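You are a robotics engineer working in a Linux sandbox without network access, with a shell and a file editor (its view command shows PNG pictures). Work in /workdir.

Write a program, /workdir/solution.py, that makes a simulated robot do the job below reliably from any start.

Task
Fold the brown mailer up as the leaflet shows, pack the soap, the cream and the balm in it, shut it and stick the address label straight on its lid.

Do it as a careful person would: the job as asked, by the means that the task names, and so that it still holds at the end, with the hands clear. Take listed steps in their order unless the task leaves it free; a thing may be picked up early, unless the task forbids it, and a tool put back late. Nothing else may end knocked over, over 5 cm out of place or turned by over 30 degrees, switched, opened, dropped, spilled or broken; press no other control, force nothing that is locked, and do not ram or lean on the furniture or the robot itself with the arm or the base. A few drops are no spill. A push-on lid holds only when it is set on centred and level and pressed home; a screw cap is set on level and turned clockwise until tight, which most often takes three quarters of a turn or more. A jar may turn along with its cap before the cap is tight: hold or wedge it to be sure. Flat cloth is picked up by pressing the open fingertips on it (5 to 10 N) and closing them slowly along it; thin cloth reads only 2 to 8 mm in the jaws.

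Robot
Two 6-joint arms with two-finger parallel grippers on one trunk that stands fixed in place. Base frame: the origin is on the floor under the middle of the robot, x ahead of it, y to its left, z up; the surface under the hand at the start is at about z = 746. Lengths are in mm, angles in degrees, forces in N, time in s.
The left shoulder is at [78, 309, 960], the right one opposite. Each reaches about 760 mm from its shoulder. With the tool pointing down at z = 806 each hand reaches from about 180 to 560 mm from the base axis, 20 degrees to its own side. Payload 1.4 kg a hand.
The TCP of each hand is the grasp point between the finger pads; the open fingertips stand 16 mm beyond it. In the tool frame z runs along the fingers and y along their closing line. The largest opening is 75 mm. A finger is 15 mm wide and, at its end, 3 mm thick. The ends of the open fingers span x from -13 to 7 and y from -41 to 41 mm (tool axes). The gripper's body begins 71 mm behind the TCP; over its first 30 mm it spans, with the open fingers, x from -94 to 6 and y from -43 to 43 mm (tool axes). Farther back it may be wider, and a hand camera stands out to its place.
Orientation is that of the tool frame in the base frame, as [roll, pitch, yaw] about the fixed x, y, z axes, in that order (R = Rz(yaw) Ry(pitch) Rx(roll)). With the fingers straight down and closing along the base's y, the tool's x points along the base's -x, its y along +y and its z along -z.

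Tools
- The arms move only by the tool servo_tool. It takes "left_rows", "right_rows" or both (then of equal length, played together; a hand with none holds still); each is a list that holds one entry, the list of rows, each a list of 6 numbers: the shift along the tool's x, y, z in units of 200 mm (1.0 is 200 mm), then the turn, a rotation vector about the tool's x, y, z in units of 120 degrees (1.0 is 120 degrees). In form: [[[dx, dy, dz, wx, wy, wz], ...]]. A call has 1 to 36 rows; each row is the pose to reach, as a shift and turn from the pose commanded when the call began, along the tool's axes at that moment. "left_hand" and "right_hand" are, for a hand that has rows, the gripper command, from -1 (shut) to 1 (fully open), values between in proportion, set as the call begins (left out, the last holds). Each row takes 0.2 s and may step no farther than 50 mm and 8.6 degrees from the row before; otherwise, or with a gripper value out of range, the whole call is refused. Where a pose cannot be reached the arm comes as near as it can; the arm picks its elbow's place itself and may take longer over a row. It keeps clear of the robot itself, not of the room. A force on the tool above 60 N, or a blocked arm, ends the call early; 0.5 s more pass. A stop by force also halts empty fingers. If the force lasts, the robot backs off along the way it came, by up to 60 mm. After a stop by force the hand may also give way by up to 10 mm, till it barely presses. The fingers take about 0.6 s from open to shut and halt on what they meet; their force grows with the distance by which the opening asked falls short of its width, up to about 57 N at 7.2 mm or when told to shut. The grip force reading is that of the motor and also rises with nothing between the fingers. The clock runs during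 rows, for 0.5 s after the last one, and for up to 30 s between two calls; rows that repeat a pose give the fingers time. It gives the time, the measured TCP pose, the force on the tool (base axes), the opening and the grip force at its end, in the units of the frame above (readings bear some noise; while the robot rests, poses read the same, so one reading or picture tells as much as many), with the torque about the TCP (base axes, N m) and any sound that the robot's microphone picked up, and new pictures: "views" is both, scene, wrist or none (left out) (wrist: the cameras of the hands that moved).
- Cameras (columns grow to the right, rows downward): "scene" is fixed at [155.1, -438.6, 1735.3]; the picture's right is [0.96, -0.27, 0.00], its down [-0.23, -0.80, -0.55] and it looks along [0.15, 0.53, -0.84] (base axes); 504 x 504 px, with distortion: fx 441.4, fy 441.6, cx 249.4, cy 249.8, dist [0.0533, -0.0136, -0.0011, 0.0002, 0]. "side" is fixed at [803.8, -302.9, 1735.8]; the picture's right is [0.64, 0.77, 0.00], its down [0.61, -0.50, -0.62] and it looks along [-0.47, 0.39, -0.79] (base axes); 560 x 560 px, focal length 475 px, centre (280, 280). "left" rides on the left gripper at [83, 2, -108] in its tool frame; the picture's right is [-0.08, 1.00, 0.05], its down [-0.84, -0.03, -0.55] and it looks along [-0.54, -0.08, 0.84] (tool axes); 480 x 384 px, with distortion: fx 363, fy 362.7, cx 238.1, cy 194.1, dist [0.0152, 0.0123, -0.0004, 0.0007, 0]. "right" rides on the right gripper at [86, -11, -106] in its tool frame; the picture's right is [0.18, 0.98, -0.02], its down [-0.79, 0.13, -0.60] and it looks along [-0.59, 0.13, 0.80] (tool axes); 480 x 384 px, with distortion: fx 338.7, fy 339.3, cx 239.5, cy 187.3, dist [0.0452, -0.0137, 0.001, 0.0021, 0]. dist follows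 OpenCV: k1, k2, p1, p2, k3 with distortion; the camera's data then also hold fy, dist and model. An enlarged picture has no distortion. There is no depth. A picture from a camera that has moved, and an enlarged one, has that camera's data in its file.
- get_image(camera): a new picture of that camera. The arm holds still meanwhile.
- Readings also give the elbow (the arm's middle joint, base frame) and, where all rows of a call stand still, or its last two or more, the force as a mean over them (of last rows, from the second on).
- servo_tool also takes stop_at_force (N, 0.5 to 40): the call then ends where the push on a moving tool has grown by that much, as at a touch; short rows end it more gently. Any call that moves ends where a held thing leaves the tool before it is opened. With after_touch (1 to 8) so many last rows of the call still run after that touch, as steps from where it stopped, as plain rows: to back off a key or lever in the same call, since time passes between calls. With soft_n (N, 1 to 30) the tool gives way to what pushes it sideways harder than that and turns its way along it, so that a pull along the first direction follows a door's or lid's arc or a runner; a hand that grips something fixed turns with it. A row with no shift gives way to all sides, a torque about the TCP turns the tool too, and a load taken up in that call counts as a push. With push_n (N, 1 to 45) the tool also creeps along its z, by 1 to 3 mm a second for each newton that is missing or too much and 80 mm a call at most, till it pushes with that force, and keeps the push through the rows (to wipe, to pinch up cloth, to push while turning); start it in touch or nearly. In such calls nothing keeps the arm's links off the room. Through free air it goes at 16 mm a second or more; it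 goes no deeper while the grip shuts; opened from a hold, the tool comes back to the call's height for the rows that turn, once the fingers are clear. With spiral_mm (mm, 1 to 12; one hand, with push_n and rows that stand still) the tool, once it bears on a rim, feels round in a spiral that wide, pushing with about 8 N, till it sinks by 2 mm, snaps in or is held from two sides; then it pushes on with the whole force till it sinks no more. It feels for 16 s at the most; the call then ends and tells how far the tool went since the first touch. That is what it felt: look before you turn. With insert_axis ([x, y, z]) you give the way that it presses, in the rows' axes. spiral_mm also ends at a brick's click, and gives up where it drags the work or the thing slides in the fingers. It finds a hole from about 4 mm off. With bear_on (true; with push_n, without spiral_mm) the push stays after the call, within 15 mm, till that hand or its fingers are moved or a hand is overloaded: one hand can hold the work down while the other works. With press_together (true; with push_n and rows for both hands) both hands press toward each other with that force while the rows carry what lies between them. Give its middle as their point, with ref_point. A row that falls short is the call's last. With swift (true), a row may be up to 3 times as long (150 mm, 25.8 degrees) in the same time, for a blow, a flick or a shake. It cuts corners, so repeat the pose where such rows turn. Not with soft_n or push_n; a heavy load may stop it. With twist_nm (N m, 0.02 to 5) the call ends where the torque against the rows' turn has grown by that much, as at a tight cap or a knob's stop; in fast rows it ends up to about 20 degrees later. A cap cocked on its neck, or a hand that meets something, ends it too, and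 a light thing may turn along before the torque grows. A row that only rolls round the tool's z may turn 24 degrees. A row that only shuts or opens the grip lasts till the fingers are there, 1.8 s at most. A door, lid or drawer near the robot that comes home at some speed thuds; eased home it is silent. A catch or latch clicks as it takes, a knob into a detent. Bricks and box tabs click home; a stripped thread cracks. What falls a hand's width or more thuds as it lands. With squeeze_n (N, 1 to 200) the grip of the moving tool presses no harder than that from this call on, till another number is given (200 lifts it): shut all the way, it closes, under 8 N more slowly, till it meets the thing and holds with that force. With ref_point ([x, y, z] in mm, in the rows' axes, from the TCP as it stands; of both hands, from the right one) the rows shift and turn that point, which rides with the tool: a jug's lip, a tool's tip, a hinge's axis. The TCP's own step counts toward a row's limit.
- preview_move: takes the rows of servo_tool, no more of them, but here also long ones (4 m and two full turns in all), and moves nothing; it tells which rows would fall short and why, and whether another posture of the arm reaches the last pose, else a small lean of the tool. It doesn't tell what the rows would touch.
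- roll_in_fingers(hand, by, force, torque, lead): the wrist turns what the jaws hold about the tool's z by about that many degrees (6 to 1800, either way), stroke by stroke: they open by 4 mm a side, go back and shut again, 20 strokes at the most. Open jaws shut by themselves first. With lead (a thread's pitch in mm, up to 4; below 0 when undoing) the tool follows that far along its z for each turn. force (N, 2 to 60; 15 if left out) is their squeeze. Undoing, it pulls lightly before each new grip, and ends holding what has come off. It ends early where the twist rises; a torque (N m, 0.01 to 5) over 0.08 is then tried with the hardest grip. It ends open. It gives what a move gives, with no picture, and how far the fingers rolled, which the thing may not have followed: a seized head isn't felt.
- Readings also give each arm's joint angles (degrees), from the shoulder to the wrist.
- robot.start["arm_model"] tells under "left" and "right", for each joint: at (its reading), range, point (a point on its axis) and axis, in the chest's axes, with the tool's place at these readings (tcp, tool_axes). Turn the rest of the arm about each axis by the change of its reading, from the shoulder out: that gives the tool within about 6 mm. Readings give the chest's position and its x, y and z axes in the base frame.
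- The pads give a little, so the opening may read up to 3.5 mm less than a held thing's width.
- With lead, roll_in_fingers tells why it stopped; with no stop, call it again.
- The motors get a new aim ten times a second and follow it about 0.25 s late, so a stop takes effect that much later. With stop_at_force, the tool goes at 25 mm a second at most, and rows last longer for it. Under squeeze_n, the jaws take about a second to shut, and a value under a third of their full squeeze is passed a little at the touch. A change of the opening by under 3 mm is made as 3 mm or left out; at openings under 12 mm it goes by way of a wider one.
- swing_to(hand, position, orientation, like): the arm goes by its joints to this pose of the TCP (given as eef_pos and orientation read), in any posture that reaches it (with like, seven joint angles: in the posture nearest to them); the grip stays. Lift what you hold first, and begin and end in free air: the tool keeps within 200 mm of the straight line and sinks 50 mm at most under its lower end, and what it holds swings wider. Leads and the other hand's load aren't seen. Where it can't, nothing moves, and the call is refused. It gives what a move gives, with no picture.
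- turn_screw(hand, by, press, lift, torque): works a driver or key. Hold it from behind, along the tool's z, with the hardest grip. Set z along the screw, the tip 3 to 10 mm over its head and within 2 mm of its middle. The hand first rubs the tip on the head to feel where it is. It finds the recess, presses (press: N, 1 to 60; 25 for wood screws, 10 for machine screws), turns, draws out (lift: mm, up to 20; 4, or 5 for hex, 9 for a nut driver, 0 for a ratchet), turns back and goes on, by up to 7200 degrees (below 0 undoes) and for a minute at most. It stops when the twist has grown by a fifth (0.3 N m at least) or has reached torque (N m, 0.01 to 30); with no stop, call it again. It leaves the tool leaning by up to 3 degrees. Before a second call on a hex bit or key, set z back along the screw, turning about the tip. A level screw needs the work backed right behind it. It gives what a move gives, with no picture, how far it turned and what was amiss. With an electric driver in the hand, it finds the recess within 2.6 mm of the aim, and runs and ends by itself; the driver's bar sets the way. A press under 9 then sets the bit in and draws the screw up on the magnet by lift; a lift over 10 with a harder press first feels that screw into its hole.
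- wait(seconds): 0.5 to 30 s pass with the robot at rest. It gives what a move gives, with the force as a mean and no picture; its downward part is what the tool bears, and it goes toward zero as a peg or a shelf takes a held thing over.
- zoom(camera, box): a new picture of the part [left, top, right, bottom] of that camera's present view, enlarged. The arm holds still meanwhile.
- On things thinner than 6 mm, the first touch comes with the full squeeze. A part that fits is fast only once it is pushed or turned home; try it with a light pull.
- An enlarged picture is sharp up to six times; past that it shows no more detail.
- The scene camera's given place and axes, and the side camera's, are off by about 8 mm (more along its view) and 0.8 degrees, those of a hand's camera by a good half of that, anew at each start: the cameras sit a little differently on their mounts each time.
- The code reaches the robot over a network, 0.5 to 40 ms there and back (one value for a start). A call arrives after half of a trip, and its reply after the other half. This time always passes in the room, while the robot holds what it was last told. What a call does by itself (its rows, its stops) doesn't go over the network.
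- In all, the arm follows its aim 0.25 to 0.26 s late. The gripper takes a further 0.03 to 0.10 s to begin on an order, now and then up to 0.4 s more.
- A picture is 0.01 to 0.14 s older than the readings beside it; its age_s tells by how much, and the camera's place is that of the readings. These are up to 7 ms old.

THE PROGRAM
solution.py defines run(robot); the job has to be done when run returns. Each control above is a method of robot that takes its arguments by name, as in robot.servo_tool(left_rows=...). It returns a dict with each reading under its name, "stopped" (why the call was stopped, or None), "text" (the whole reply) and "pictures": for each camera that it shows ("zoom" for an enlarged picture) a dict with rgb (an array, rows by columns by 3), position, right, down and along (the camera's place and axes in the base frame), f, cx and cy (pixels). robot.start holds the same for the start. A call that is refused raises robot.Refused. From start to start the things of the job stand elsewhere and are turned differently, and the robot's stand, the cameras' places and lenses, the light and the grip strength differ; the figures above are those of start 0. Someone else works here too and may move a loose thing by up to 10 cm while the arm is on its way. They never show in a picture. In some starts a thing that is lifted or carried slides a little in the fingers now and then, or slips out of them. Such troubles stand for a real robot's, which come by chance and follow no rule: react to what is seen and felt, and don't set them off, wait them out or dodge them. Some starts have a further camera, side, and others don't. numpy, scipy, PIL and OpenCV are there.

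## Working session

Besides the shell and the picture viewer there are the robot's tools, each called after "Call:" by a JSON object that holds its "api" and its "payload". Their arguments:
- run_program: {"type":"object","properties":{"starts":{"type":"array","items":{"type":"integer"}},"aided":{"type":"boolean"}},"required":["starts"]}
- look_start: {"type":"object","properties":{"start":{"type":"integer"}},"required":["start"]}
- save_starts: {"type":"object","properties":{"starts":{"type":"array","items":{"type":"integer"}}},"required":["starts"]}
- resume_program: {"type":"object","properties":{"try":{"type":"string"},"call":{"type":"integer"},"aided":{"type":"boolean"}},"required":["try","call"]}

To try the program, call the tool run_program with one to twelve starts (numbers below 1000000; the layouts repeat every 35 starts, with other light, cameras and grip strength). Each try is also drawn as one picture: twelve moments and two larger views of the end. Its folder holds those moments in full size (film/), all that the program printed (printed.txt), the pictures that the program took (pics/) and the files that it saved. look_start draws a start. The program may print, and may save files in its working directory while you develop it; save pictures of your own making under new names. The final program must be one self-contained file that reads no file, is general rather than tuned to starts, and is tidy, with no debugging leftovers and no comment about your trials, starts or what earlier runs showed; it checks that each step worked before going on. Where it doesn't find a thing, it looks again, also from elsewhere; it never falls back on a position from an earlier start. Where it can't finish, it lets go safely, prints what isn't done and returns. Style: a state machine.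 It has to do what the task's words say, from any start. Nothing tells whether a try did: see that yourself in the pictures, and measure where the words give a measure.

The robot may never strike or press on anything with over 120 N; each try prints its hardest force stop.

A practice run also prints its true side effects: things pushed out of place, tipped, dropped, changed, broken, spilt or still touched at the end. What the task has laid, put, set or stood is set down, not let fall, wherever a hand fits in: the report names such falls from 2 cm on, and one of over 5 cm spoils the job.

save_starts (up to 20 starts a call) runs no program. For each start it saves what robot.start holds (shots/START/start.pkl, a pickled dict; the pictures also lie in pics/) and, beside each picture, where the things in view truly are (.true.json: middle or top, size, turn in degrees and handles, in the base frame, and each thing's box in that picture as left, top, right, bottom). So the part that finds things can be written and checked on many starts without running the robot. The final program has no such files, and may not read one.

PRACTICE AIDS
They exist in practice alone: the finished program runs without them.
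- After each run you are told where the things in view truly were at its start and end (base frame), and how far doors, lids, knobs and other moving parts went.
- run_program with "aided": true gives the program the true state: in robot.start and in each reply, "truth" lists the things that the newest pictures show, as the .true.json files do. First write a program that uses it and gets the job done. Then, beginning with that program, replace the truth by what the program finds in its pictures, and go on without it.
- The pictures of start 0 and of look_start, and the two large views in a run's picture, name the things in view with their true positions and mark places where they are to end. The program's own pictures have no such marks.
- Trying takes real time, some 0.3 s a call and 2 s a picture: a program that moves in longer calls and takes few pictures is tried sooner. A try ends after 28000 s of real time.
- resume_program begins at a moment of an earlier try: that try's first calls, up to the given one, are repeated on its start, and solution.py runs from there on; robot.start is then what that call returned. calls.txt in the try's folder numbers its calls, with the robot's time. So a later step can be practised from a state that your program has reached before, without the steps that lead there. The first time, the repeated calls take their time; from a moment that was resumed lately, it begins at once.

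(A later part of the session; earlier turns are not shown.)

```bash
cd /workdir; cat src/a_kin.py src/b_card.py
```

```text
import math

import cv2
import numpy as np
from scipy import ndimage
from scipy.optimize import least_squares
from scipy.spatial.transform import Rotation

HANDS = ("left", "right")
JOINTS = [0, 1, 3, 4, 5, 6]
EX, EY, EZ = np.eye(3)
DOWN = np.diag([-1.0, 1.0, -1.0])


# ---------------------------------------------------------------- geometry

def vec(*a):
    return np.array(a, float)


def unit(v):
    return v / np.linalg.norm(v, axis=-1, keepdims=True)


def rot(axis, deg):
    x, y, z = axis
    k = np.array([[0, -z, y], [z, 0, -x], [-y, x, 0]], float)
    a = math.radians(deg)
    return np.eye(3) + math.sin(a) * k + (1 - math.cos(a)) * (k @ k)


def rotvec(w):
    n = math.sqrt(w[0] ** 2 + w[1] ** 2 + w[2] ** 2)
    return rot(np.asarray(w) / n, n) if n > 1e-12 else np.eye(3)


def logrot(r):
    return Rotation.from_matrix(r).as_rotvec(degrees=True)


def frame(r=None, p=None):
    t = np.eye(4)
    if r is not None:
        t[:3, :3] = r
    if p is not None:
        t[:3, 3] = p
    return t


def inv(t):
    return frame(t[:3, :3].T, -t[:3, :3].T @ t[:3, 3])


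def apply(t, pts):
    return np.asarray(pts, float) @ t[:3, :3].T + t[:3, 3]


def hinge(point, axis, deg):
    r = rot(axis, deg)
    return frame(r, point - r @ point)


def wrap(deg, period=360.0):
    return (deg + period / 2) % period - period / 2


def blend(a, b, s):
    w = logrot(a[:3, :3].T @ b[:3, :3])
    return frame(a[:3, :3] @ rotvec(w * s), a[:3, 3] + s * (b[:3, 3] - a[:3, 3]))


def gap(a, b):
    """Shift (mm) and turn (degrees), in base axes, that lead from pose a to pose b."""
    return np.r_[b[:3, 3] - a[:3, 3], logrot(b[:3, :3] @ a[:3, :3].T)]


def nudge(t, d):
    return frame(rotvec(d[3:]) @ t[:3, :3], t[:3, 3] + d[:3])


class Chain:
    """Forward and inverse kinematics of one arm, from the model that the robot gives."""

    def __init__(self, start, hand):
        m = start["arm_model"][hand]
        chest = frame(np.array(start["chest axes"], float).T, start["chest position"])
        self.at = np.array(m["at"], float)[JOINTS]
        self.low, self.high = np.array(m["range"], float)[JOINTS].T
        self.points = apply(chest, np.array(m["point"], float)[JOINTS])
        self.axes = unit(np.array(m["axis"], float)[JOINTS] @ chest[:3, :3].T)
        tool = chest @ frame(np.array(m["tool_axes"], float).T, m["tcp"])
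        self.tool = frame(Rotation.from_matrix(tool[:3, :3]).as_matrix(), tool[:3, 3])

    def links(self, q):
        t, points, axes = np.eye(4), [], []
        for p, a, d in zip(self.points, self.axes, q - self.at):
            points.append(t[:3, :3] @ p + t[:3, 3])
            axes.append(t[:3, :3] @ a)
            t = t @ hinge(p, a, d)
        return t @ self.tool, np.array(points), np.array(axes)

    def jacobian(self, q):
        t, points, axes = self.links(q)
        return t, np.vstack([np.cross(axes, t[:3, 3] - points).T * math.pi / 180, axes.T])

    def solve(self, target, q):
        """Joint angles nearest to the pose, and by how much (mm plus degrees) they miss it."""
        q = np.array(q, float)
        weight = vec(1, 1, 1, 3, 3, 3)
        for _ in range(60):
            t, jac = self.jacobian(q)
            err = gap(t, target)
            if np.abs(err).max() < 0.01:
                break
            jac = jac * weight[:, None]
            step = np.linalg.solve(jac.T @ jac + 0.02 * np.eye(6), jac.T @ (err * weight))
            q = np.clip(q + step * min(1.0, 20 / np.abs(step).max()), self.low, self.high)
        return q, float(np.linalg.norm(err))

    def posture(self, poses):
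        """Closed-form joint angles for many tool poses, with the places of elbow, forearm end and wrist."""
        base, shoulder, elbow, fore, pivot, _ = self.points
        upper, lower = np.linalg.norm(elbow - shoulder), np.linalg.norm(fore - elbow)
        centre = pivot + self.axes[4] * ((fore - pivot) @ self.axes[4])
        bend = math.degrees(math.acos((elbow - shoulder) @ (fore - elbow) / upper / lower)) - self.at[2]
        x, z = poses[..., :3, 0], poses[..., :3, 2]
        wrist = poses[..., :3, :3] @ apply(inv(self.tool), centre) + poses[..., :3, 3]
        out = unit((wrist - base) * vec(1, 1, 0))
        side = np.cross(EZ, out)
        lean = (z * side).sum(-1)
        link = unit(z - lean[..., None] * side)
        end = wrist - np.linalg.norm(centre - fore) * link
        root = base + out * np.hypot(*(shoulder - base)[:2]) + EZ * (shoulder - base)[2]
        far = np.linalg.norm(end - root, axis=-1)
        lift = (np.arctan2(((end - root) * out).sum(-1), (end - root)[..., 2])
                - np.arccos(np.clip((upper ** 2 + far ** 2 - lower ** 2) / (2 * upper * far), -1, 1)))
        fold = np.degrees(np.arccos(np.clip((far ** 2 - upper ** 2 - lower ** 2) / (2 * upper * lower), -1, 1)))
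        fold = np.where(fold > 8, fold - bend, -90)
        pitch = np.degrees(np.arctan2((link * out).sum(-1), link[..., 2]))
        rest = np.cross(side, link)
        roll = np.arctan2((x * np.cross(z, rest)).sum(-1), (x * rest).sum(-1))
        mirror = self.axes[0, 2]
        q = np.stack([mirror * np.degrees(np.arctan2(out[..., 1], out[..., 0])), np.degrees(lift), fold,
                      wrap(pitch - np.degrees(lift) - fold), 90 - mirror * np.degrees(np.arcsin(lean)),
                      mirror * np.degrees(roll)], -1)
        knee = root + upper * (np.sin(lift)[..., None] * out + np.cos(lift)[..., None] * EZ)
        return q, np.stack([root, knee, end, wrist, wrist - 62 * rest], -2)

    def margin(self, q):
        return np.minimum(q - self.low, self.high - q).min(-1)
from a_kin import *  # DEV


# ---------------------------------------------------------------- the mailer's shape
# Mailer frame: origin on the table under the middle of the bottom, x toward the lid,
# y to the left, z up. Lengths are those of the die cut.

THICK = 3.0
MID = THICK / 2
DEPTH, WIDTH, HEIGHT = 56.5, 98.3, 63.0
LID_AT, TUCK_AT, TUCK_END = 119.4, 227.8, 284.4
EAR_AT, EAR_END = 95.0, 147.5
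TOP_AT, INNER_AT, INNER_END = 161.4, 168.1, 229.5
WING_AT, WING_END = 86.7, 141.1
SIGN = {"left": 1, "right": -1}


class Panel:
    """A stiff part of the blank. Its rim lists (x, y, cut): cut marks the edge to the next corner."""

    def __init__(self, parent, point, axis, rim, holes=()):
        self.parent, self.point, self.axis = parent, vec(*point, MID), np.array(axis, float)
        self.outline = np.array([c[:2] for c in rim], float)
        places, normals = [], []
        for loop, way in [(rim, 1)] + [(hole, -1) for hole in holes]:
            xy = np.array([c[:2] for c in loop], float)
            nxt = np.roll(xy, -1, 0)
            way *= np.sign((xy[:, 0] * nxt[:, 1] - xy[:, 1] * nxt[:, 0]).sum())
            for a, b, corner in zip(xy, nxt, loop):
                length = np.linalg.norm(b - a)
                count = max(1, int((length - 3) / 4))
                if corner[2] and length > 4:
                    for s in (np.arange(count) - (count - 1) / 2) * 4 / length + 0.5:
                        places.append([*(a + s * (b - a)), MID])
                        normals.append(way * vec(b[1] - a[1], a[0] - b[0], 0) / length)
        self.places, self.normals = np.reshape(places, (-1, 3)), np.reshape(normals, (-1, 3))
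        self.corner = self.outline.min(0) - 2
        self.cover = np.zeros((np.ptp(self.outline, axis=0)[::-1] + 5).astype(int), np.uint8)
        cv2.fillPoly(self.cover, [np.round((self.outline - self.corner) * 8).astype(np.int32)], 1, shift=3)

    def covers(self, xy):
        i = np.clip(np.round(xy - self.corner), 0, np.array(self.cover.shape[::-1]) - 1).astype(int)
        return self.cover[i[..., 1], i[..., 0]] > 0


def die_cut():
    def both(half):
        back = [(x, -y, half[i - 1][2] if i else 0) for i, (x, y, _) in enumerate(half)]
        return half + back[::-1]

    slots = [[(a * 17.7, b * 89.6, 1), (a * 41.3, b * 89.6, 1), (a * 41.3, b * 94.1, 1), (a * 17.7, b * 94.1, 1)]
             for a in (1, -1) for b in (1, -1)]
    panels = {
        "bottom": Panel(None, (0, 0), EX, both([(-DEPTH, WIDTH, 0), (DEPTH, WIDTH, 0)]), slots),
        "front": Panel("bottom", (-DEPTH, 0), EY, both(
            [(-DEPTH, 95.7, 0), (-119.1, 95.7, 1), (-119.1, 11, 1), (-113.6, 9.5, 1), (-109.6, 5.5, 1),
             (-108.1, 0.1, 1)])),
        "back": Panel("bottom", (DEPTH, 0), -EY, both([(DEPTH, 95.7, 0), (LID_AT, 95.7, 0)])),
        "lid": Panel("back", (LID_AT, 0), -EY, both(
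            [(LID_AT, 87.7, 0), (220.7, 87.7, 1), (228.4, 87.7, 1), (228.4, 82.7, 0)])),
        "tuck": Panel("lid", (TUCK_AT, 0), -EY, both(
            [(TUCK_AT, 82.7, 1), (264.4, 82.7, 1), (272.1, 81.2, 1), (278.5, 76.8, 1), (282.9, 70.4, 1),
             (TUCK_END, 62.7, 1)])),
    }
    ear = [(59.4, EAR_AT, 1), (59.4, 144, 1), (62.6, EAR_END, 1), (101.3, EAR_END, 1), (115.1, 122.8, 1),
           (116.9, EAR_AT, 0)]
    for side, s in SIGN.items():
        for name, parent, at, rim in (
            ("outer", "bottom", WIDTH, [(-56.5, WIDTH, 1), (-57.7, 104, 1), (-57.7, 162.2, 0), (57.7, 162.2, 1),
                                        (57.7, 104, 1), (56.5, WIDTH, 0)]),
            ("top", side + " outer", TOP_AT, [(-53.7, TOP_AT, 1), (-53.6, INNER_AT, 0), (53.6, INNER_AT, 1),
                                              (53.7, TOP_AT, 0)]),
            ("inner", side + " top", INNER_AT, [
                (-53.6, INNER_AT, 1), (-50.7, INNER_END, 1), (-40.5, INNER_END, 0), (-38.5, 232.5, 0),
                (-20.5, 232.5, 0), (-18.5, INNER_END, 1), (18.5, INNER_END, 0), (20.5, 232.5, 0), (38.5, 232.5, 0),
                (40.5, INNER_END, 1), (50.7, INNER_END, 1), (53.6, INNER_AT, 0)]),
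            ("front ear", "front", EAR_AT, [(-x, y, cut) for x, y, cut in ear]),
            ("back ear", "back", EAR_AT, ear),
            ("wing", "lid", WING_AT, [(121.4, WING_AT, 1), (123.9, 98, 1), (130.6, 110, 1), (141.2, 122.2, 1),
                                      (153.7, 132.2, 1), (167.9, WING_END, 1), (202.9, WING_END, 1),
                                      (221.2, WING_AT, 0)]),
        ):
            panels[f"{side} {name}"] = Panel(parent, (0, s * at), s * EX, [(x, s * y, cut) for x, y, cut in rim])
    return panels


PANELS = die_cut()


def folded(angles):
    """Pose of each panel in the mailer frame for these fold angles."""
    poses = {}
    for name, p in PANELS.items():
        poses[name] = poses[p.parent] @ hinge(p.point, p.axis, angles.get(name, 0.0)) if p.parent else np.eye(4)
    return poses


def cut_edges(angles):
    """Points along all cut edges with their outward normals and their panels' normals."""
    poses = folded(angles)
    places = np.vstack([apply(poses[n], p.places) for n, p in PANELS.items()])
    normals = np.vstack([p.normals @ poses[n][:3, :3].T for n, p in PANELS.items()])
    faces = np.vstack([np.tile(poses[n][:3, 2], (len(p.places), 1)) for n, p in PANELS.items()])
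    return places, normals, faces


EDGE_OWNER = np.concatenate([[n] * len(p.places) for n, p in PANELS.items()])


def in_sight(angles, places, owners, eye):
    """Which points no other panel hides from the eye."""
    seen = np.ones(len(places), bool)
    for name, t in folded(angles).items():
        back = inv(t)
        a, b = apply(back, places), apply(back, eye)
        s = (MID - a[:, 2]) / (b[2] - a[:, 2] + 1e-9)
        cross = a + s[:, None] * (b - a)
        seen &= ~((s > 0) & (s < 1) & (np.abs(a[:, 2] - MID) > MID + 0.2) & (owners != name)
                  & PANELS[name].covers(cross[:, :2]))
    return seen


# ---------------------------------------------------------------- pictures

class View:
    """A picture with its camera."""

    def __init__(self, picture):
        self.rgb = np.asarray(picture["rgb"], np.uint8)
        axes = np.c_[picture["right"], picture["down"], picture["along"]]
        self.pose = frame(Rotation.from_matrix(axes).as_matrix(), picture["position"])
        self.f = vec(picture["f"], picture.get("fy", picture["f"]))
        self.centre = vec(picture["cx"], picture["cy"]) - 0.5
        self.dist = np.array(picture.get("dist", np.zeros(5)), float)
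        log = np.log(self.rgb.astype(np.float32) + 6)
        self.layers = np.dstack([np.log(self.rgb.astype(np.float32) @ np.float32([0.3, 0.59, 0.11]) + 6),
                                 log[..., 0] - log[..., 1], log[..., 1] - log[..., 2]])
        self.free = np.ones(self.rgb.shape[:2], np.float32)

    def distort(self, xy):
        k1, k2, p1, p2, k3 = self.dist
        x, y = xy[..., 0], xy[..., 1]
        r2 = np.minimum(x * x + y * y, 1.5)
        s = 1 + r2 * (k1 + r2 * (k2 + r2 * k3))
        return np.stack([x * s + 2 * p1 * x * y + p2 * (r2 + 2 * x * x),
                         y * s + p1 * (r2 + 2 * y * y) + 2 * p2 * x * y], -1)

    def project(self, pts, pose):
        c = apply(inv(pose), pts)
        xy = np.clip(c[..., :2] / np.maximum(c[..., 2:], 1e-3), -4, 4)
        return self.distort(xy) * self.f + self.centre

    def rays(self, px, pose):
        seen = (np.asarray(px, float) - self.centre) / self.f
        xy = seen.copy()
        for _ in range(5):
            xy += seen - self.distort(xy)
        return np.concatenate([xy, np.ones_like(xy[..., :1])], -1) @ pose[:3, :3].T

    def on_plane(self, px, pose, z):
        d = self.rays(px, pose)
        return pose[:3, 3] + d * (z - pose[2, 3]) / d[..., 2:]


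def sample(image, px):
    """The image's values at these pixels; zero outside."""
    flat = np.ascontiguousarray(px, np.float32).reshape(-1, px.shape[-2], 2)
    out = cv2.remap(image, flat, None, cv2.INTER_LINEAR, borderMode=cv2.BORDER_CONSTANT)
    return out.reshape(px.shape[:-1] + image.shape[2:])


def plan_grid(low, high, step, z):
    x, y = np.meshgrid(np.arange(low[0], high[0], step), np.arange(low[1], high[1], step))
    return np.dstack([x, y, np.full_like(x, z)])


def placed(x, y, yaw, z=0.0):
    return frame(rot(EZ, yaw), (x, y, z))


def search_blank(view, pose, reach, yaws, step):
    """Best place of the flat blank on the plane z = 0, within reach of the origin, and its score."""
    half = np.ceil((300 + np.asarray(reach)) / step) * step
    px = view.project(plan_grid(-half, half + 1, step, THICK), pose)
    coarse = max(0.5, 0.4 * step * view.f[0] / np.linalg.norm(pose[:3, 3]))
    valid = cv2.erode((sample(view.free, px) > 0.99).astype(np.float32), np.ones((5, 5)))
    red = cv2.GaussianBlur(sample(cv2.GaussianBlur(view.layers[..., 1], (0, 0), coarse), px), (0, 0), 1.0)
    slope = np.dstack(np.gradient(red)[::-1])
    slope *= (valid / (np.linalg.norm(slope, axis=2) + 0.02))[..., None]
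    dark = cv2.morphologyEx(view.layers[..., 0], cv2.MORPH_BLACKHAT, np.ones((7, 7)))
    dark = sample(cv2.GaussianBlur(np.clip(dark - 0.1, 0, 0.4), (0, 0), coarse), px) * valid
    dark = cv2.GaussianBlur(dark, (0, 0), 1.0) - cv2.GaussianBlur(dark, (0, 0), 4.0)
    field = np.dstack([slope, 5 * dark]).astype(np.float32)
    places, normals, _ = cut_edges({})
    size = int(np.ceil(300 / step))
    best = (-1.0, None)
    for yaw in yaws:
        r = rot(EZ, yaw)
        p, n = places @ r.T, normals @ r.T
        facing = (n * unit(pose[:3, 3] - p)).sum(1) > 0.1
        stencil = np.zeros((2 * size + 1, 2 * size + 1, 3), np.float32)
        i = np.round(p[:, :2] / step).astype(int) + size
        np.add.at(stencil, (i[:, 1], i[:, 0]), np.c_[-n[:, :2], facing])
        _, score, _, at = cv2.minMaxLoc(cv2.matchTemplate(field, stencil, cv2.TM_CCORR))
        if score > best[0]:
            best = (score, placed(*((np.array(at) + size) * step - half), yaw))
    return best[1], best[0]


def profiles(view, px, across, reach):
    """The picture's layers along short lines through px, and whether each line is unobstructed."""
    offsets = np.arange(-reach, reach + 0.1, 0.5)
    line = px[:, None] + offsets[None, :, None] * across[:, None]
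    along = across[:, None, ::-1] * vec(1, -1)
    values = sum(sample(view.layers, line + k * along) for k in (-1.5, 0, 1.5)) / 3
    return offsets, values, sample(view.free, line) > 0.99


def peaks(offsets, score, spread):
    """Sub-pixel place and height of the best peak in each row, nearer ones preferred."""
    top = (score >= np.roll(score, 1, 1)) & (score > np.roll(score, -1, 1))
    i = np.argmax(np.where(top, np.minimum(score, 2.5) * np.exp(-0.5 * (offsets / spread) ** 2), 0), 1)
    i = np.clip(i, 1, len(offsets) - 2)
    a, b, c = (score[np.arange(len(i)), i + k] for k in (-1, 0, 1))
    shift = np.clip(0.5 * (a - c) / np.minimum(a - 2 * b + c, -1e-9), -1, 1)
    return offsets[i] + 0.5 * shift, np.where(top[np.arange(len(i)), i] & (np.minimum(a, c) > 0), b, 0)


def match_edges(view, pose, angles, spread, only=None):
    """Look for the mailer's cut edges near where they should show.

    Returns the edge points used, how far off their panel's middle plane each is taken,
    the search directions, the found pixels and a weight for each.
    """
    places, normals, faces = cut_edges(angles)
    sight = unit(pose[:3, 3] - places)
    side = np.sign((faces * sight).sum(1))
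    px = view.project(places, pose)
    along = view.project(places + np.cross(faces, normals), pose) - px
    across = unit(along[:, ::-1] * vec(1, -1) + 1e-9)
    across *= np.sign(((view.project(places + normals, pose) - px) * across).sum(1))[:, None]
    width = np.abs(((view.project(places + THICK * faces, pose) - px) * across).sum(1))
    dark = ((normals * sight).sum(1) > 0) & (width > 0.5)
    lift = np.where(dark, 0, side * MID)
    px = view.project(places + lift[:, None] * faces, pose)
    use = (sample(view.free, px) > 0.99) & in_sight(angles, places, EDGE_OWNER, pose[:3, 3])
    use &= ~crowded(angles, places + 2.6 * normals)
    if only is not None:
        use &= np.isin(EDGE_OWNER, only)
    index = np.flatnonzero(use)
    if not len(index):
        return index, lift[index], across[index], px[index], lift[index]
    px, across, width, dark = px[index], across[index], width[index], dark[index]
    margin = 0.5 * width.max() + 3
    offsets, values, free = profiles(view, px, across, np.ceil(2.5 * spread + margin))
    light = ndimage.gaussian_filter1d(values[..., 0], 1.2, axis=1)
    rise = np.gradient(light, axis=1)
    rows, cols = np.arange(len(px))[:, None], np.arange(len(offsets))[None]
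    k = np.maximum(np.round(width), 2).astype(int)[:, None]
    before, after = -rise[rows, np.maximum(cols - k, 0)], rise[rows, np.minimum(cols + k, cols.max())]
    ridge = np.where(np.minimum(before, after) > 0, np.sqrt(np.abs(before * after)), 0) / 0.04
    step = -ndimage.gaussian_filter1d(values[..., 1], 2.5, axis=1, order=1) / 0.009
    score = np.where(dark[:, None], ridge, step) * ndimage.minimum_filter1d(free, 13, axis=1)
    score[:, np.abs(offsets) > 2.5 * spread + 0.6] = 0
    offset, height = peaks(offsets, score, spread)
    weight = np.clip(height - 0.4, 0, 1) * np.where(dark, 1.0, 0.5)
    return index, lift[index], across, px + offset[:, None] * across, weight


def crowded(angles, points):
    """Which points lie within some panel: an edge so close to another is no clear feature."""
    hit = np.zeros(len(points), bool)
    for name, t in folded(angles).items():
        p = apply(inv(t), points)
        hit |= (np.abs(p[:, 2] - MID) < MID) & PANELS[name].covers(p[:, :2]) & (EDGE_OWNER != name)
    return hit


def refine(x, sigma, measure, spreads):
    """Robust Gauss-Newton fit. measure(x, spread) gives a residual function and weights."""
    x0, x = np.array(x, float), np.array(x, float)
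    prior = 1 / np.asarray(sigma, float) ** 2
    for spread in spreads:
        residual, weight = measure(x, spread)
        r = residual(x)
        jac = np.stack([(residual(x + d) - r) / 0.02 for d in 0.02 * np.eye(len(x))], 1)
        step = np.zeros(len(x))
        for _ in range(6):
            w = weight / (1 + ((r + jac @ step) / (0.4 * spread)) ** 2) / (0.5 * spread) ** 2
            info = jac.T @ (jac * w[:, None])
            step = -np.linalg.solve(info + np.diag(prior), jac.T @ (w * r) + prior * (x - x0))
        x += step
    return x, info, residual(x), weight


def fit_camera(view, pose, angles, sigma, spreads, only=None):
    """The camera's pose in the mailer frame, with its information matrix and the edges' agreement."""
    def measure(x, spread):
        index, lift, across, found, weight = match_edges(view, nudge(pose, x), angles, spread, only)
        places, _, faces = cut_edges(angles)
        pts = places[index] + lift[:, None] * faces[index]
        return (lambda y: ((view.project(pts, nudge(pose, y)) - found) * across).sum(1)), weight

    x, info, r, weight = refine(np.zeros(6), sigma, measure, spreads)
    good = int(((np.abs(r) < 1.2) & (weight > 0.1)).sum())
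    return nudge(pose, x), info, good, good / max(len(r), 1)
```

```bash
cd /workdir; cat src/c_rig.py src/d_plan.py
```

```text
from b_card import *  # DEV


# ---------------------------------------------------------------- the arms
# The work frame has the base's axes, with z = 0 on the table top.

TIP = vec(0, 0, 16)
FRICTION = vec(0.15, 0.39, 0.18, 0.14, 0.24, 0.23)
BACKLASH = 0.13
STIFFNESS = vec(78, 78, 74, 14, 14, 11)
# Errors of an arm: joint zeros, joint scales, sag of the wrist, stand, camera mount.
ERROR_MEAN = np.r_[0, 0.6, 0.4, 0, 0, 0, -0.2, 0, -0.4, 0, -0.2, 0, 0.4, 0.1, 0.2, 0.13,
                   0, 0, 0, 0, -0.9, 0, np.zeros(6)]
ERROR_SIGMA = np.r_[1.2, 1.2, 1.2, 2.5, 2.5, 2.5, 0.3, 0.8, 0.6, 0.7, 0.5, 0.2, 0.3, 0.3, 0.1, 0.1,
                    20, 20, 12, 0.4, 0.5, 1.0, 5, 4, 5, 0.4, 0.4, 0.4]
# Half the thickness of the shut fingers along the tool's z.
FINGER_Z, FINGER_HALF = vec(-63, -53, -12, 16), vec(23.3, 23.3, 6.3, 1.9)


class Failure(Exception):
    """A step that cannot be finished."""


def tool_pose(tip, pointing, front):
    """Tool pose with the fingertips at tip, the fingers along pointing and the camera toward front."""
    z = unit(np.asarray(pointing, float))
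    y = unit(np.cross(z, front))
    return tip_pose(tip, np.c_[np.cross(y, z), y, z])


def tip_pose(tip, r):
    return frame(r, np.asarray(tip, float) - r @ TIP)


def shifted(t, d):
    return frame(t[:3, :3], t[:3, 3] + d)


def reading(reply, hand):
    turn = Rotation.from_euler("xyz", reply[hand + "_orientation"], degrees=True)
    return frame(turn.as_matrix(), reply[hand + "_eef_pos"])


class Arm:
    """One arm: what it reads, what it was last told, and where its tool truly is."""

    def __init__(self, start, hand, table):
        self.hand, self.chain = hand, Chain(start, hand)
        self.stand = frame(p=(0, 0, -table))
        self.errors = ERROR_MEAN.copy()
        self.aim = reading(start, hand)
        self.mount = inv(self.aim) @ View(start["pictures"][hand]).pose
        self.way, self.push = np.zeros(6), np.zeros(3)
        self.sights, self.outline = [], None
        self.q, self.slack = self.chain.at, 0.0
        self.read(start)
        self.wanted = self.q

    def read(self, reply):
        seed = np.array(reply[self.hand + "_joint angles"], float)[JOINTS]
        q = self.chain.solve(reading(reply, self.hand), seed)[0]
        self.slack = np.clip(self.slack + (q[0] - self.q[0]) / BACKLASH, -1, 1)
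        self.q = q
        self.opening = reply[self.hand + "_grip_width"]
        self.force = np.array(reply.get(self.hand + "_mean force", reply[self.hand + "_contact_force"]), float)

    def true_pose(self, q, slack, errors=None):
        e = self.errors if errors is None else errors
        tool, points, axes = self.chain.links(q)
        load = (np.cross(apply(tool, vec(-44, 0, -115)) - points[3:5], -0.011 * EZ) * axes[3:5]).sum(1)
        dq = e[:6] + e[6:12] * (q - vec(20, 50, 70, 45, 90, 0)) / 100
        dq[0] -= BACKLASH * slack
        dq[3:5] += e[12:14] * load + e[14:16] * np.tanh(load / 0.1)
        foot = frame(rotvec(e[19:22]), e[16:19] + points[0]) @ frame(p=-points[0])
        return self.stand @ foot @ self.chain.links(q + dq)[0]

    @property
    def pose(self):
        return self.true_pose(self.q, self.slack)

    @property
    def tip(self):
        return apply(self.pose, TIP)

    @property
    def goal(self):
        return self.true_pose(self.wanted, self.way[0])

    def eye(self, errors=None):
        e = self.errors if errors is None else errors
        return self.mount @ frame(rotvec(e[25:28]), e[22:25])

    def posture(self, poses):
        """Nearly exact joint readings for many true tool poses, and the places of the arm's joints."""
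        foot = self.stand @ frame(rotvec(self.errors[19:22]), self.errors[16:19] + self.chain.points[0])
        foot = foot @ frame(p=-self.chain.points[0])
        q, joints = self.chain.posture(inv(foot) @ np.asarray(poses))
        return q - self.errors[:6], apply(foot, joints)

    def joints(self, pose, slack=0.0):
        exact = self.posture(pose)[0]
        q = np.clip(exact, self.chain.low, self.chain.high)
        for _ in range(2):
            q = q + wrap(exact - self.posture(self.true_pose(q, slack))[0])
        return q

    def rows(self, path, pushes):
        """Rows for true tool poses, led so that the soft joints overcome their friction and exert the pushes."""
        aims = [self.aim]
        for pose, push in zip(path, pushes):
            q = self.joints(pose, self.way[0])
            if self.chain.margin(q) < -3:
                raise Failure(f"the {self.hand} hand cannot reach its next pose")
            way = np.clip(self.way + (q - self.wanted) / 0.12, -1, 1)
            q[0] += BACKLASH * (way[0] - self.way[0])
            self.wanted, self.way = q, way
            self.push = np.array(push, float)
            tool, points, axes = self.chain.links(q)
            lead = FRICTION * way + np.degrees(np.cross(axes, apply(tool, TIP) - points) @ push / 1000 / STIFFNESS)
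            aim = self.chain.links(np.clip(q + lead, self.chain.low + 1, self.chain.high - 1))[0]
            step = gap(aims[-1], aim)
            excess = max(np.linalg.norm(step[:3]) / 49.5, np.linalg.norm(step[3:]) / 8.5)
            aims.append(aim if excess <= 1 else blend(aims[-1], aim, 1 / excess))
        back, self.aim = inv(aims.pop(0)), aims[-1]
        return [[float(v) for v in np.r_[d[:3, 3] / 200, logrot(d[:3, :3]) / 120]] for d in (back @ a for a in aims)]

    def restart(self):
        """After a call that ended early the command lies where the tool is."""
        self.aim, self.wanted, self.way = self.chain.links(self.q)[0], self.q, np.zeros(6)
        self.push = np.zeros(3)

    def view(self, picture):
        """The hand camera's picture, with its true pose and with the fingers masked."""
        view = View(picture)
        view.pose = self.pose @ self.eye()
        for s in (1, -1):
            for rim in ([(7, 16), (-7, 16), (7, -12), (-34, -12)], [(7, -12), (-34, -12), (7, -66), (-96, -50)]):
                corners = [(x, s * (self.opening / 2 + k * np.interp(z - 13 * (z < -20), FINGER_Z, FINGER_HALF)), z)
                           for x, z in rim for k in (0, 1)] + [(7, s * (self.opening / 2 + 23.3), -53)] * (rim[0][1] < 0)
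                hull = cv2.convexHull(np.round(view.project(np.array(corners), self.eye())).astype(np.int32))
                cv2.fillConvexPoly(view.free, hull, 0)
        body = [(x, y, z) for x in (7, -96) for y in (-62, 62) for z in (-60, -80)]
        cv2.fillConvexPoly(view.free, cv2.convexHull(view.project(np.array(body), self.eye()).astype(np.int32)), 0)
        view.free = cv2.erode(view.free, np.ones((7, 7) if self.outline else (31, 31)))
        return view

    def trace_fingers(self, views):
        """Find the outline of the shut fingers in pictures with different backgrounds."""
        view = views[0]
        light = cv2.GaussianBlur(np.median([v.layers[..., 0] for v in views], axis=0), (0, 0), 0.8)
        z = np.r_[np.arange(12, -10, -2.0), np.arange(-16, -48, -3.0)]
        half = np.interp(z, FINGER_Z, FINGER_HALF)
        places = np.vstack([np.c_[0 * z + 6.3, s * half, z] for s in (1, -1)] + [[6.1, 0, 15.6]] * 6)
        outward = np.vstack([np.tile(s * EY, (len(z), 1)) for s in (1, -1)] + [unit(EX + EZ)] * 6)
        px = view.project(places, self.mount)
        across = unit(view.project(places + outward, self.mount) - px)
        shifts = np.stack(np.meshgrid(np.arange(-30, 31), np.arange(-30, 31)), -1).reshape(-1, 1, 2)
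        contrast = sample(light, px + shifts + 2 * across) - sample(light, px + shifts - 2 * across)
        px = px + shifts[np.argmax(contrast.sum(1))]
        offsets = np.arange(-9, 9.1, 0.5)
        rise = np.gradient(np.exp(sample(light, px[:, None] + offsets[:, None] * across[:, None])), axis=1)
        offset, _ = peaks(offsets, rise / rise.max(), 8)
        self.outline = (view, places, across, px + offset[:, None] * across)

    def calibrate(self):
        """Fit the arm's errors to the camera poses that were measured against the blank."""
        def residual(e):
            parts = [root @ gap(seen, inv(place) @ self.true_pose(q, slack, e) @ self.eye(e))
                     for q, slack, place, seen, root in self.sights]
            if self.outline:
                view, places, across, found = self.outline
                parts.append(((view.project(places, self.eye(e)) - found) * across).sum(1) / 3)
            return np.concatenate(parts + [(e - ERROR_MEAN) / ERROR_SIGMA])

        count = 6 * len(self.sights)
        for _ in range(2):
            r = residual(self.errors)
            jac = np.stack([(residual(self.errors + d) - r) / 0.01 for d in 0.01 * np.eye(len(ERROR_MEAN))], 1)
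            w = np.ones(len(r))
            for _ in range(8):
                step = -np.linalg.solve(jac.T @ (jac * w[:, None]), jac.T @ (w * r))
                misfit = ((r + jac @ step)[:count].reshape(-1, 6) ** 2).mean(1)
                w[:count] = np.repeat(1 / (1 + misfit / 3), 6)
            self.errors = self.errors + step
        return misfit


def steps_between(a, b, shift, turn):
    d = gap(a, b)
    return max(1, math.ceil(np.linalg.norm(d[:3]) / shift), math.ceil(np.linalg.norm(d[3:]) / turn))


def through(start, poses, speed):
    """Row poses along straight lines through the given poses, at about speed mm/s."""
    path = []
    for a, b in zip([start] + list(poses), poses):
        n = steps_between(a, b, min(0.2 * speed, 42), 7.0)
        at_tip = frame(p=TIP)
        path += [blend(a @ at_tip, b @ at_tip, (i + 1) / n) @ inv(at_tip) for i in range(n)]
    return path


class Rig:
    """Both arms and the cameras, moved and read in the work frame."""

    def __init__(self, robot):
        self.robot = robot
        start = robot.start
        self.table = start["chest position"][2] - 210
        self.arms = {h: Arm(start, h, self.table) for h in HANDS}
        self.fixed = {c: View(p) for c, p in start["pictures"].items() if c not in HANDS}
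        for view in self.fixed.values():
            view.pose = shifted(view.pose, -self.table * EZ)
        self.heard = ""

    def call(self, tool, **args):
        reply = getattr(self.robot, tool)(**args)
        if "left_eef_pos" in reply:
            for arm in self.arms.values():
                arm.read(reply)
        self.heard += " ".join(str(v) for k, v in reply.items() if "sound" in k or "heard" in k)
        trace(self, tool, args, reply)  # TRACE
        return reply

    def play(self, paths, grips=None, pushes=None, **options):
        """Run row poses for one or both hands. Returns False where the call ended early."""
        count = max(len(p) for p in paths.values())
        paths = {h: p + p[-1:] * (count - len(p)) for h, p in paths.items()}
        pushes = {h: list((pushes or {}).get(h, [np.zeros(3)])) for h in paths}
        pushes = {h: p + p[-1:] * (count - len(p)) for h, p in pushes.items()}
        for first in range(0, count, 36):
            part = slice(first, first + 36)
            args = {h + "_rows": [self.arms[h].rows(p[part], pushes[h][part])] for h, p in paths.items()}
            for h, width in (grips or {}).items():
                args[h + "_hand"] = float(np.clip(width / 37.5 - 1, -1, 1))
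            reply = self.call("servo_tool", **args, **options)
            short = any("out of reach" in key for key in reply)
            for h in paths:
                if reply["stopped"] or short:
                    self.arms[h].restart()
                elif abs(self.arms[h].way[0]) == 1:
                    self.arms[h].slack = self.arms[h].way[0]
            if reply["stopped"] or short:
                return False
        return True

    def line(self, hand, poses, speed=100, grip=None, push=(0, 0, 0), **options):
        path = through(self.arms[hand].goal, poses, speed)
        return self.play({hand: path}, None if grip is None else {hand: grip}, {hand: [vec(*push)]}, **options)

    def press(self, hand, push, rows=3):
        arm = self.arms[hand]
        return self.play({hand: [arm.goal] * rows}, None, {hand: np.linspace(arm.push, push, rows + 1)[1:]})

    def grip(self, hand, width, rows=3, **options):
        return self.play({hand: [self.arms[hand].goal] * rows}, {hand: width}, **options)

    def sweep(self, hand, a, b):
        """Row poses from a to b: the fingertips go straight while the wrist turns the way its joints allow."""
        arm = self.arms[hand]
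        qa, qb = arm.joints(a), arm.joints(b)
        pa, pb = apply(a, TIP), apply(b, TIP)
        n = steps_between(a, b, 40, 7.0)
        while True:
            path = [tip_pose(pa + s * (pb - pa), arm.true_pose(qa + s * (qb - qa), 0.0)[:3, :3])
                    for s in np.arange(1, n + 1) / n]
            if arm.chain.margin(arm.posture(path)[0]).min() < 1:
                path = [arm.true_pose(qa + s * (qb - qa), 0.0) for s in np.arange(1, n + 1) / n]
            if all(steps_between(p, q, 44, 7.6) == 1 for p, q in zip([a] + path, path)):
                return path
            n += 1 + n // 10

    def picture(self, camera):
        picture = self.call("get_image", camera=camera)["pictures"][camera]
        if camera in HANDS:
            return self.arms[camera].view(picture)
        view = View(picture)
        view.pose = self.fixed[camera].pose
        return view

    def close_up(self, camera, points):
        """An enlarged picture from a fixed camera that takes in these points."""
        whole = self.fixed[camera]
        px = whole.project(points, whole.pose)
        size = np.array(whole.rgb.shape[1::-1])
        half = np.clip(0.5 * np.ptp(px, axis=0).max() + 6, size.min() / 12, size.min() / 2)
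        middle = np.clip(0.5 * (px.min(0) + px.max(0)), half, size - half)
        box = [int(round(v)) for v in np.r_[middle - half, middle + half]]
        view = View(self.call("zoom", camera=camera, box=box)["pictures"]["zoom"])
        view.pose = whole.pose
        return view
from c_rig import *  # DEV


# ---------------------------------------------------------------- room to move

def hand_spheres(opening):
    """Spheres (x, y, z, radius) in tool axes that fill the gripper and its camera."""
    spheres = []
    for z in (14, 9, 3, -4, -12, -21, -31, -42, -53):
        r = np.interp(z, FINGER_Z, FINGER_HALF) / 2
        back = np.interp(z, (-53, -46, -33, 16), (-95, -73, -53, -6))
        for x in np.linspace(6.5 - r, back + 1.3 * r, 2 + int((6.5 - back) / (8 + 2 * r))):
            spheres += [(x, s * (opening / 2 + r), z, r + 0.5) for s in (1, -1)]
    reach = max(39, opening / 2 + 24) - 11
    spheres += [(x, y, -74, 14) for x in np.linspace(-4, -85, 4) for y in np.linspace(-reach, reach, 4)]
    spheres += [(-44, 0, z, 30) for z in (-105, -135)] + [(-80, 0, -98, 17), (84, 0, -120, 21)]
    spheres += [(x, 0, -120, 9) for x in (-5, 15, 35, 55)]
    return np.array(spheres, float)


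LINK_BLEND = np.array([np.eye(5)[i] * (1 - s) + np.eye(5)[i + 1] * s for i in (0, 1) for s in np.arange(0, 1, 0.2)]
                      + list(np.eye(5)[2:]))
LINK_RADII = vec(48, 38, 38, 38, 48, 52, 42, 38, 38, 38, 44, 38, 42)


def body_spheres(arm, poses, opening=0.0):
    """Centres (pose, sphere, 3) and radii of the whole arm at these tool poses, and its joints' margins."""
    poses = np.asarray(poses)
    q, joints = arm.posture(poses)
    hand = hand_spheres(opening)
    centres = hand[:, :3] @ np.swapaxes(poses[..., :3, :3], -1, -2) + poses[..., None, :3, 3]
    return np.concatenate([centres, LINK_BLEND @ joints], -2), np.r_[hand[:, 3], LINK_RADII], arm.chain.margin(q)


def box_distance(points, place, half):
    d = np.abs(apply(inv(place), points)) - half
    return np.linalg.norm(np.maximum(d, 0), axis=-1) + np.minimum(d.max(-1), 0)


def sphere_gap(a, ra, b, rb):
    """Least gap between two sets of spheres; leading axes broadcast."""
    a, b = a.astype(np.float32), b.astype(np.float32)
    d2 = (a * a).sum(-1)[..., :, None] + (b * b).sum(-1)[..., None, :] - 2 * a @ np.swapaxes(b, -1, -2)
    return (np.sqrt(np.maximum(d2, 0)) - (ra[:, None] + rb).astype(np.float32)).min((-1, -2))


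def card_distance(points, place, angles, skip=()):
    """Distance of points from the mailer's panels, each taken as its bounding plate."""
    best = np.full(points.shape[:-1], 1e3)
    for name, t in folded(angles).items():
        if name not in skip:
            low, high = PANELS[name].outline.min(0), PANELS[name].outline.max(0)
            middle = place @ t @ frame(p=(*(low + high) / 2, MID))
            best = np.minimum(best, box_distance(points, middle, vec(*(high - low) / 2, MID)))
    return best


def leaning(heading, tilt, spin):
    """Tool axes with the wrist leant by tilt toward heading and the camera toward about spin (degrees)."""
    return rot(rot(EZ, heading) @ EY, tilt) @ rot(EZ, spin + 180) @ DOWN


def all_leanings():
    turns = []
    for tilt in range(0, 101, 11):
        count = max(1, round(32 * math.sin(math.radians(tilt))))
        turns += [leaning(360 * i / count, tilt, spin) for i in range(count) for spin in range(0, 360, 18)]
    return np.array(turns)


LEANINGS = all_leanings()


def poses_at(points, turns, spot=TIP):
    """Tool poses with these axes that bring the tool's spot to the points."""
    poses = np.tile(np.eye(4), (len(turns), 1, 1))
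    poses[:, :3, :3], poses[:, :3, 3] = turns, points - turns @ spot
    return poses


def turn_between(a, b):
    """Angles (degrees) between each of the axes a and each of the axes b."""
    return np.degrees(np.arccos(np.clip((a.reshape(-1, 9) @ b.reshape(-1, 9).T - 1) / 2, -1, 1)))
```

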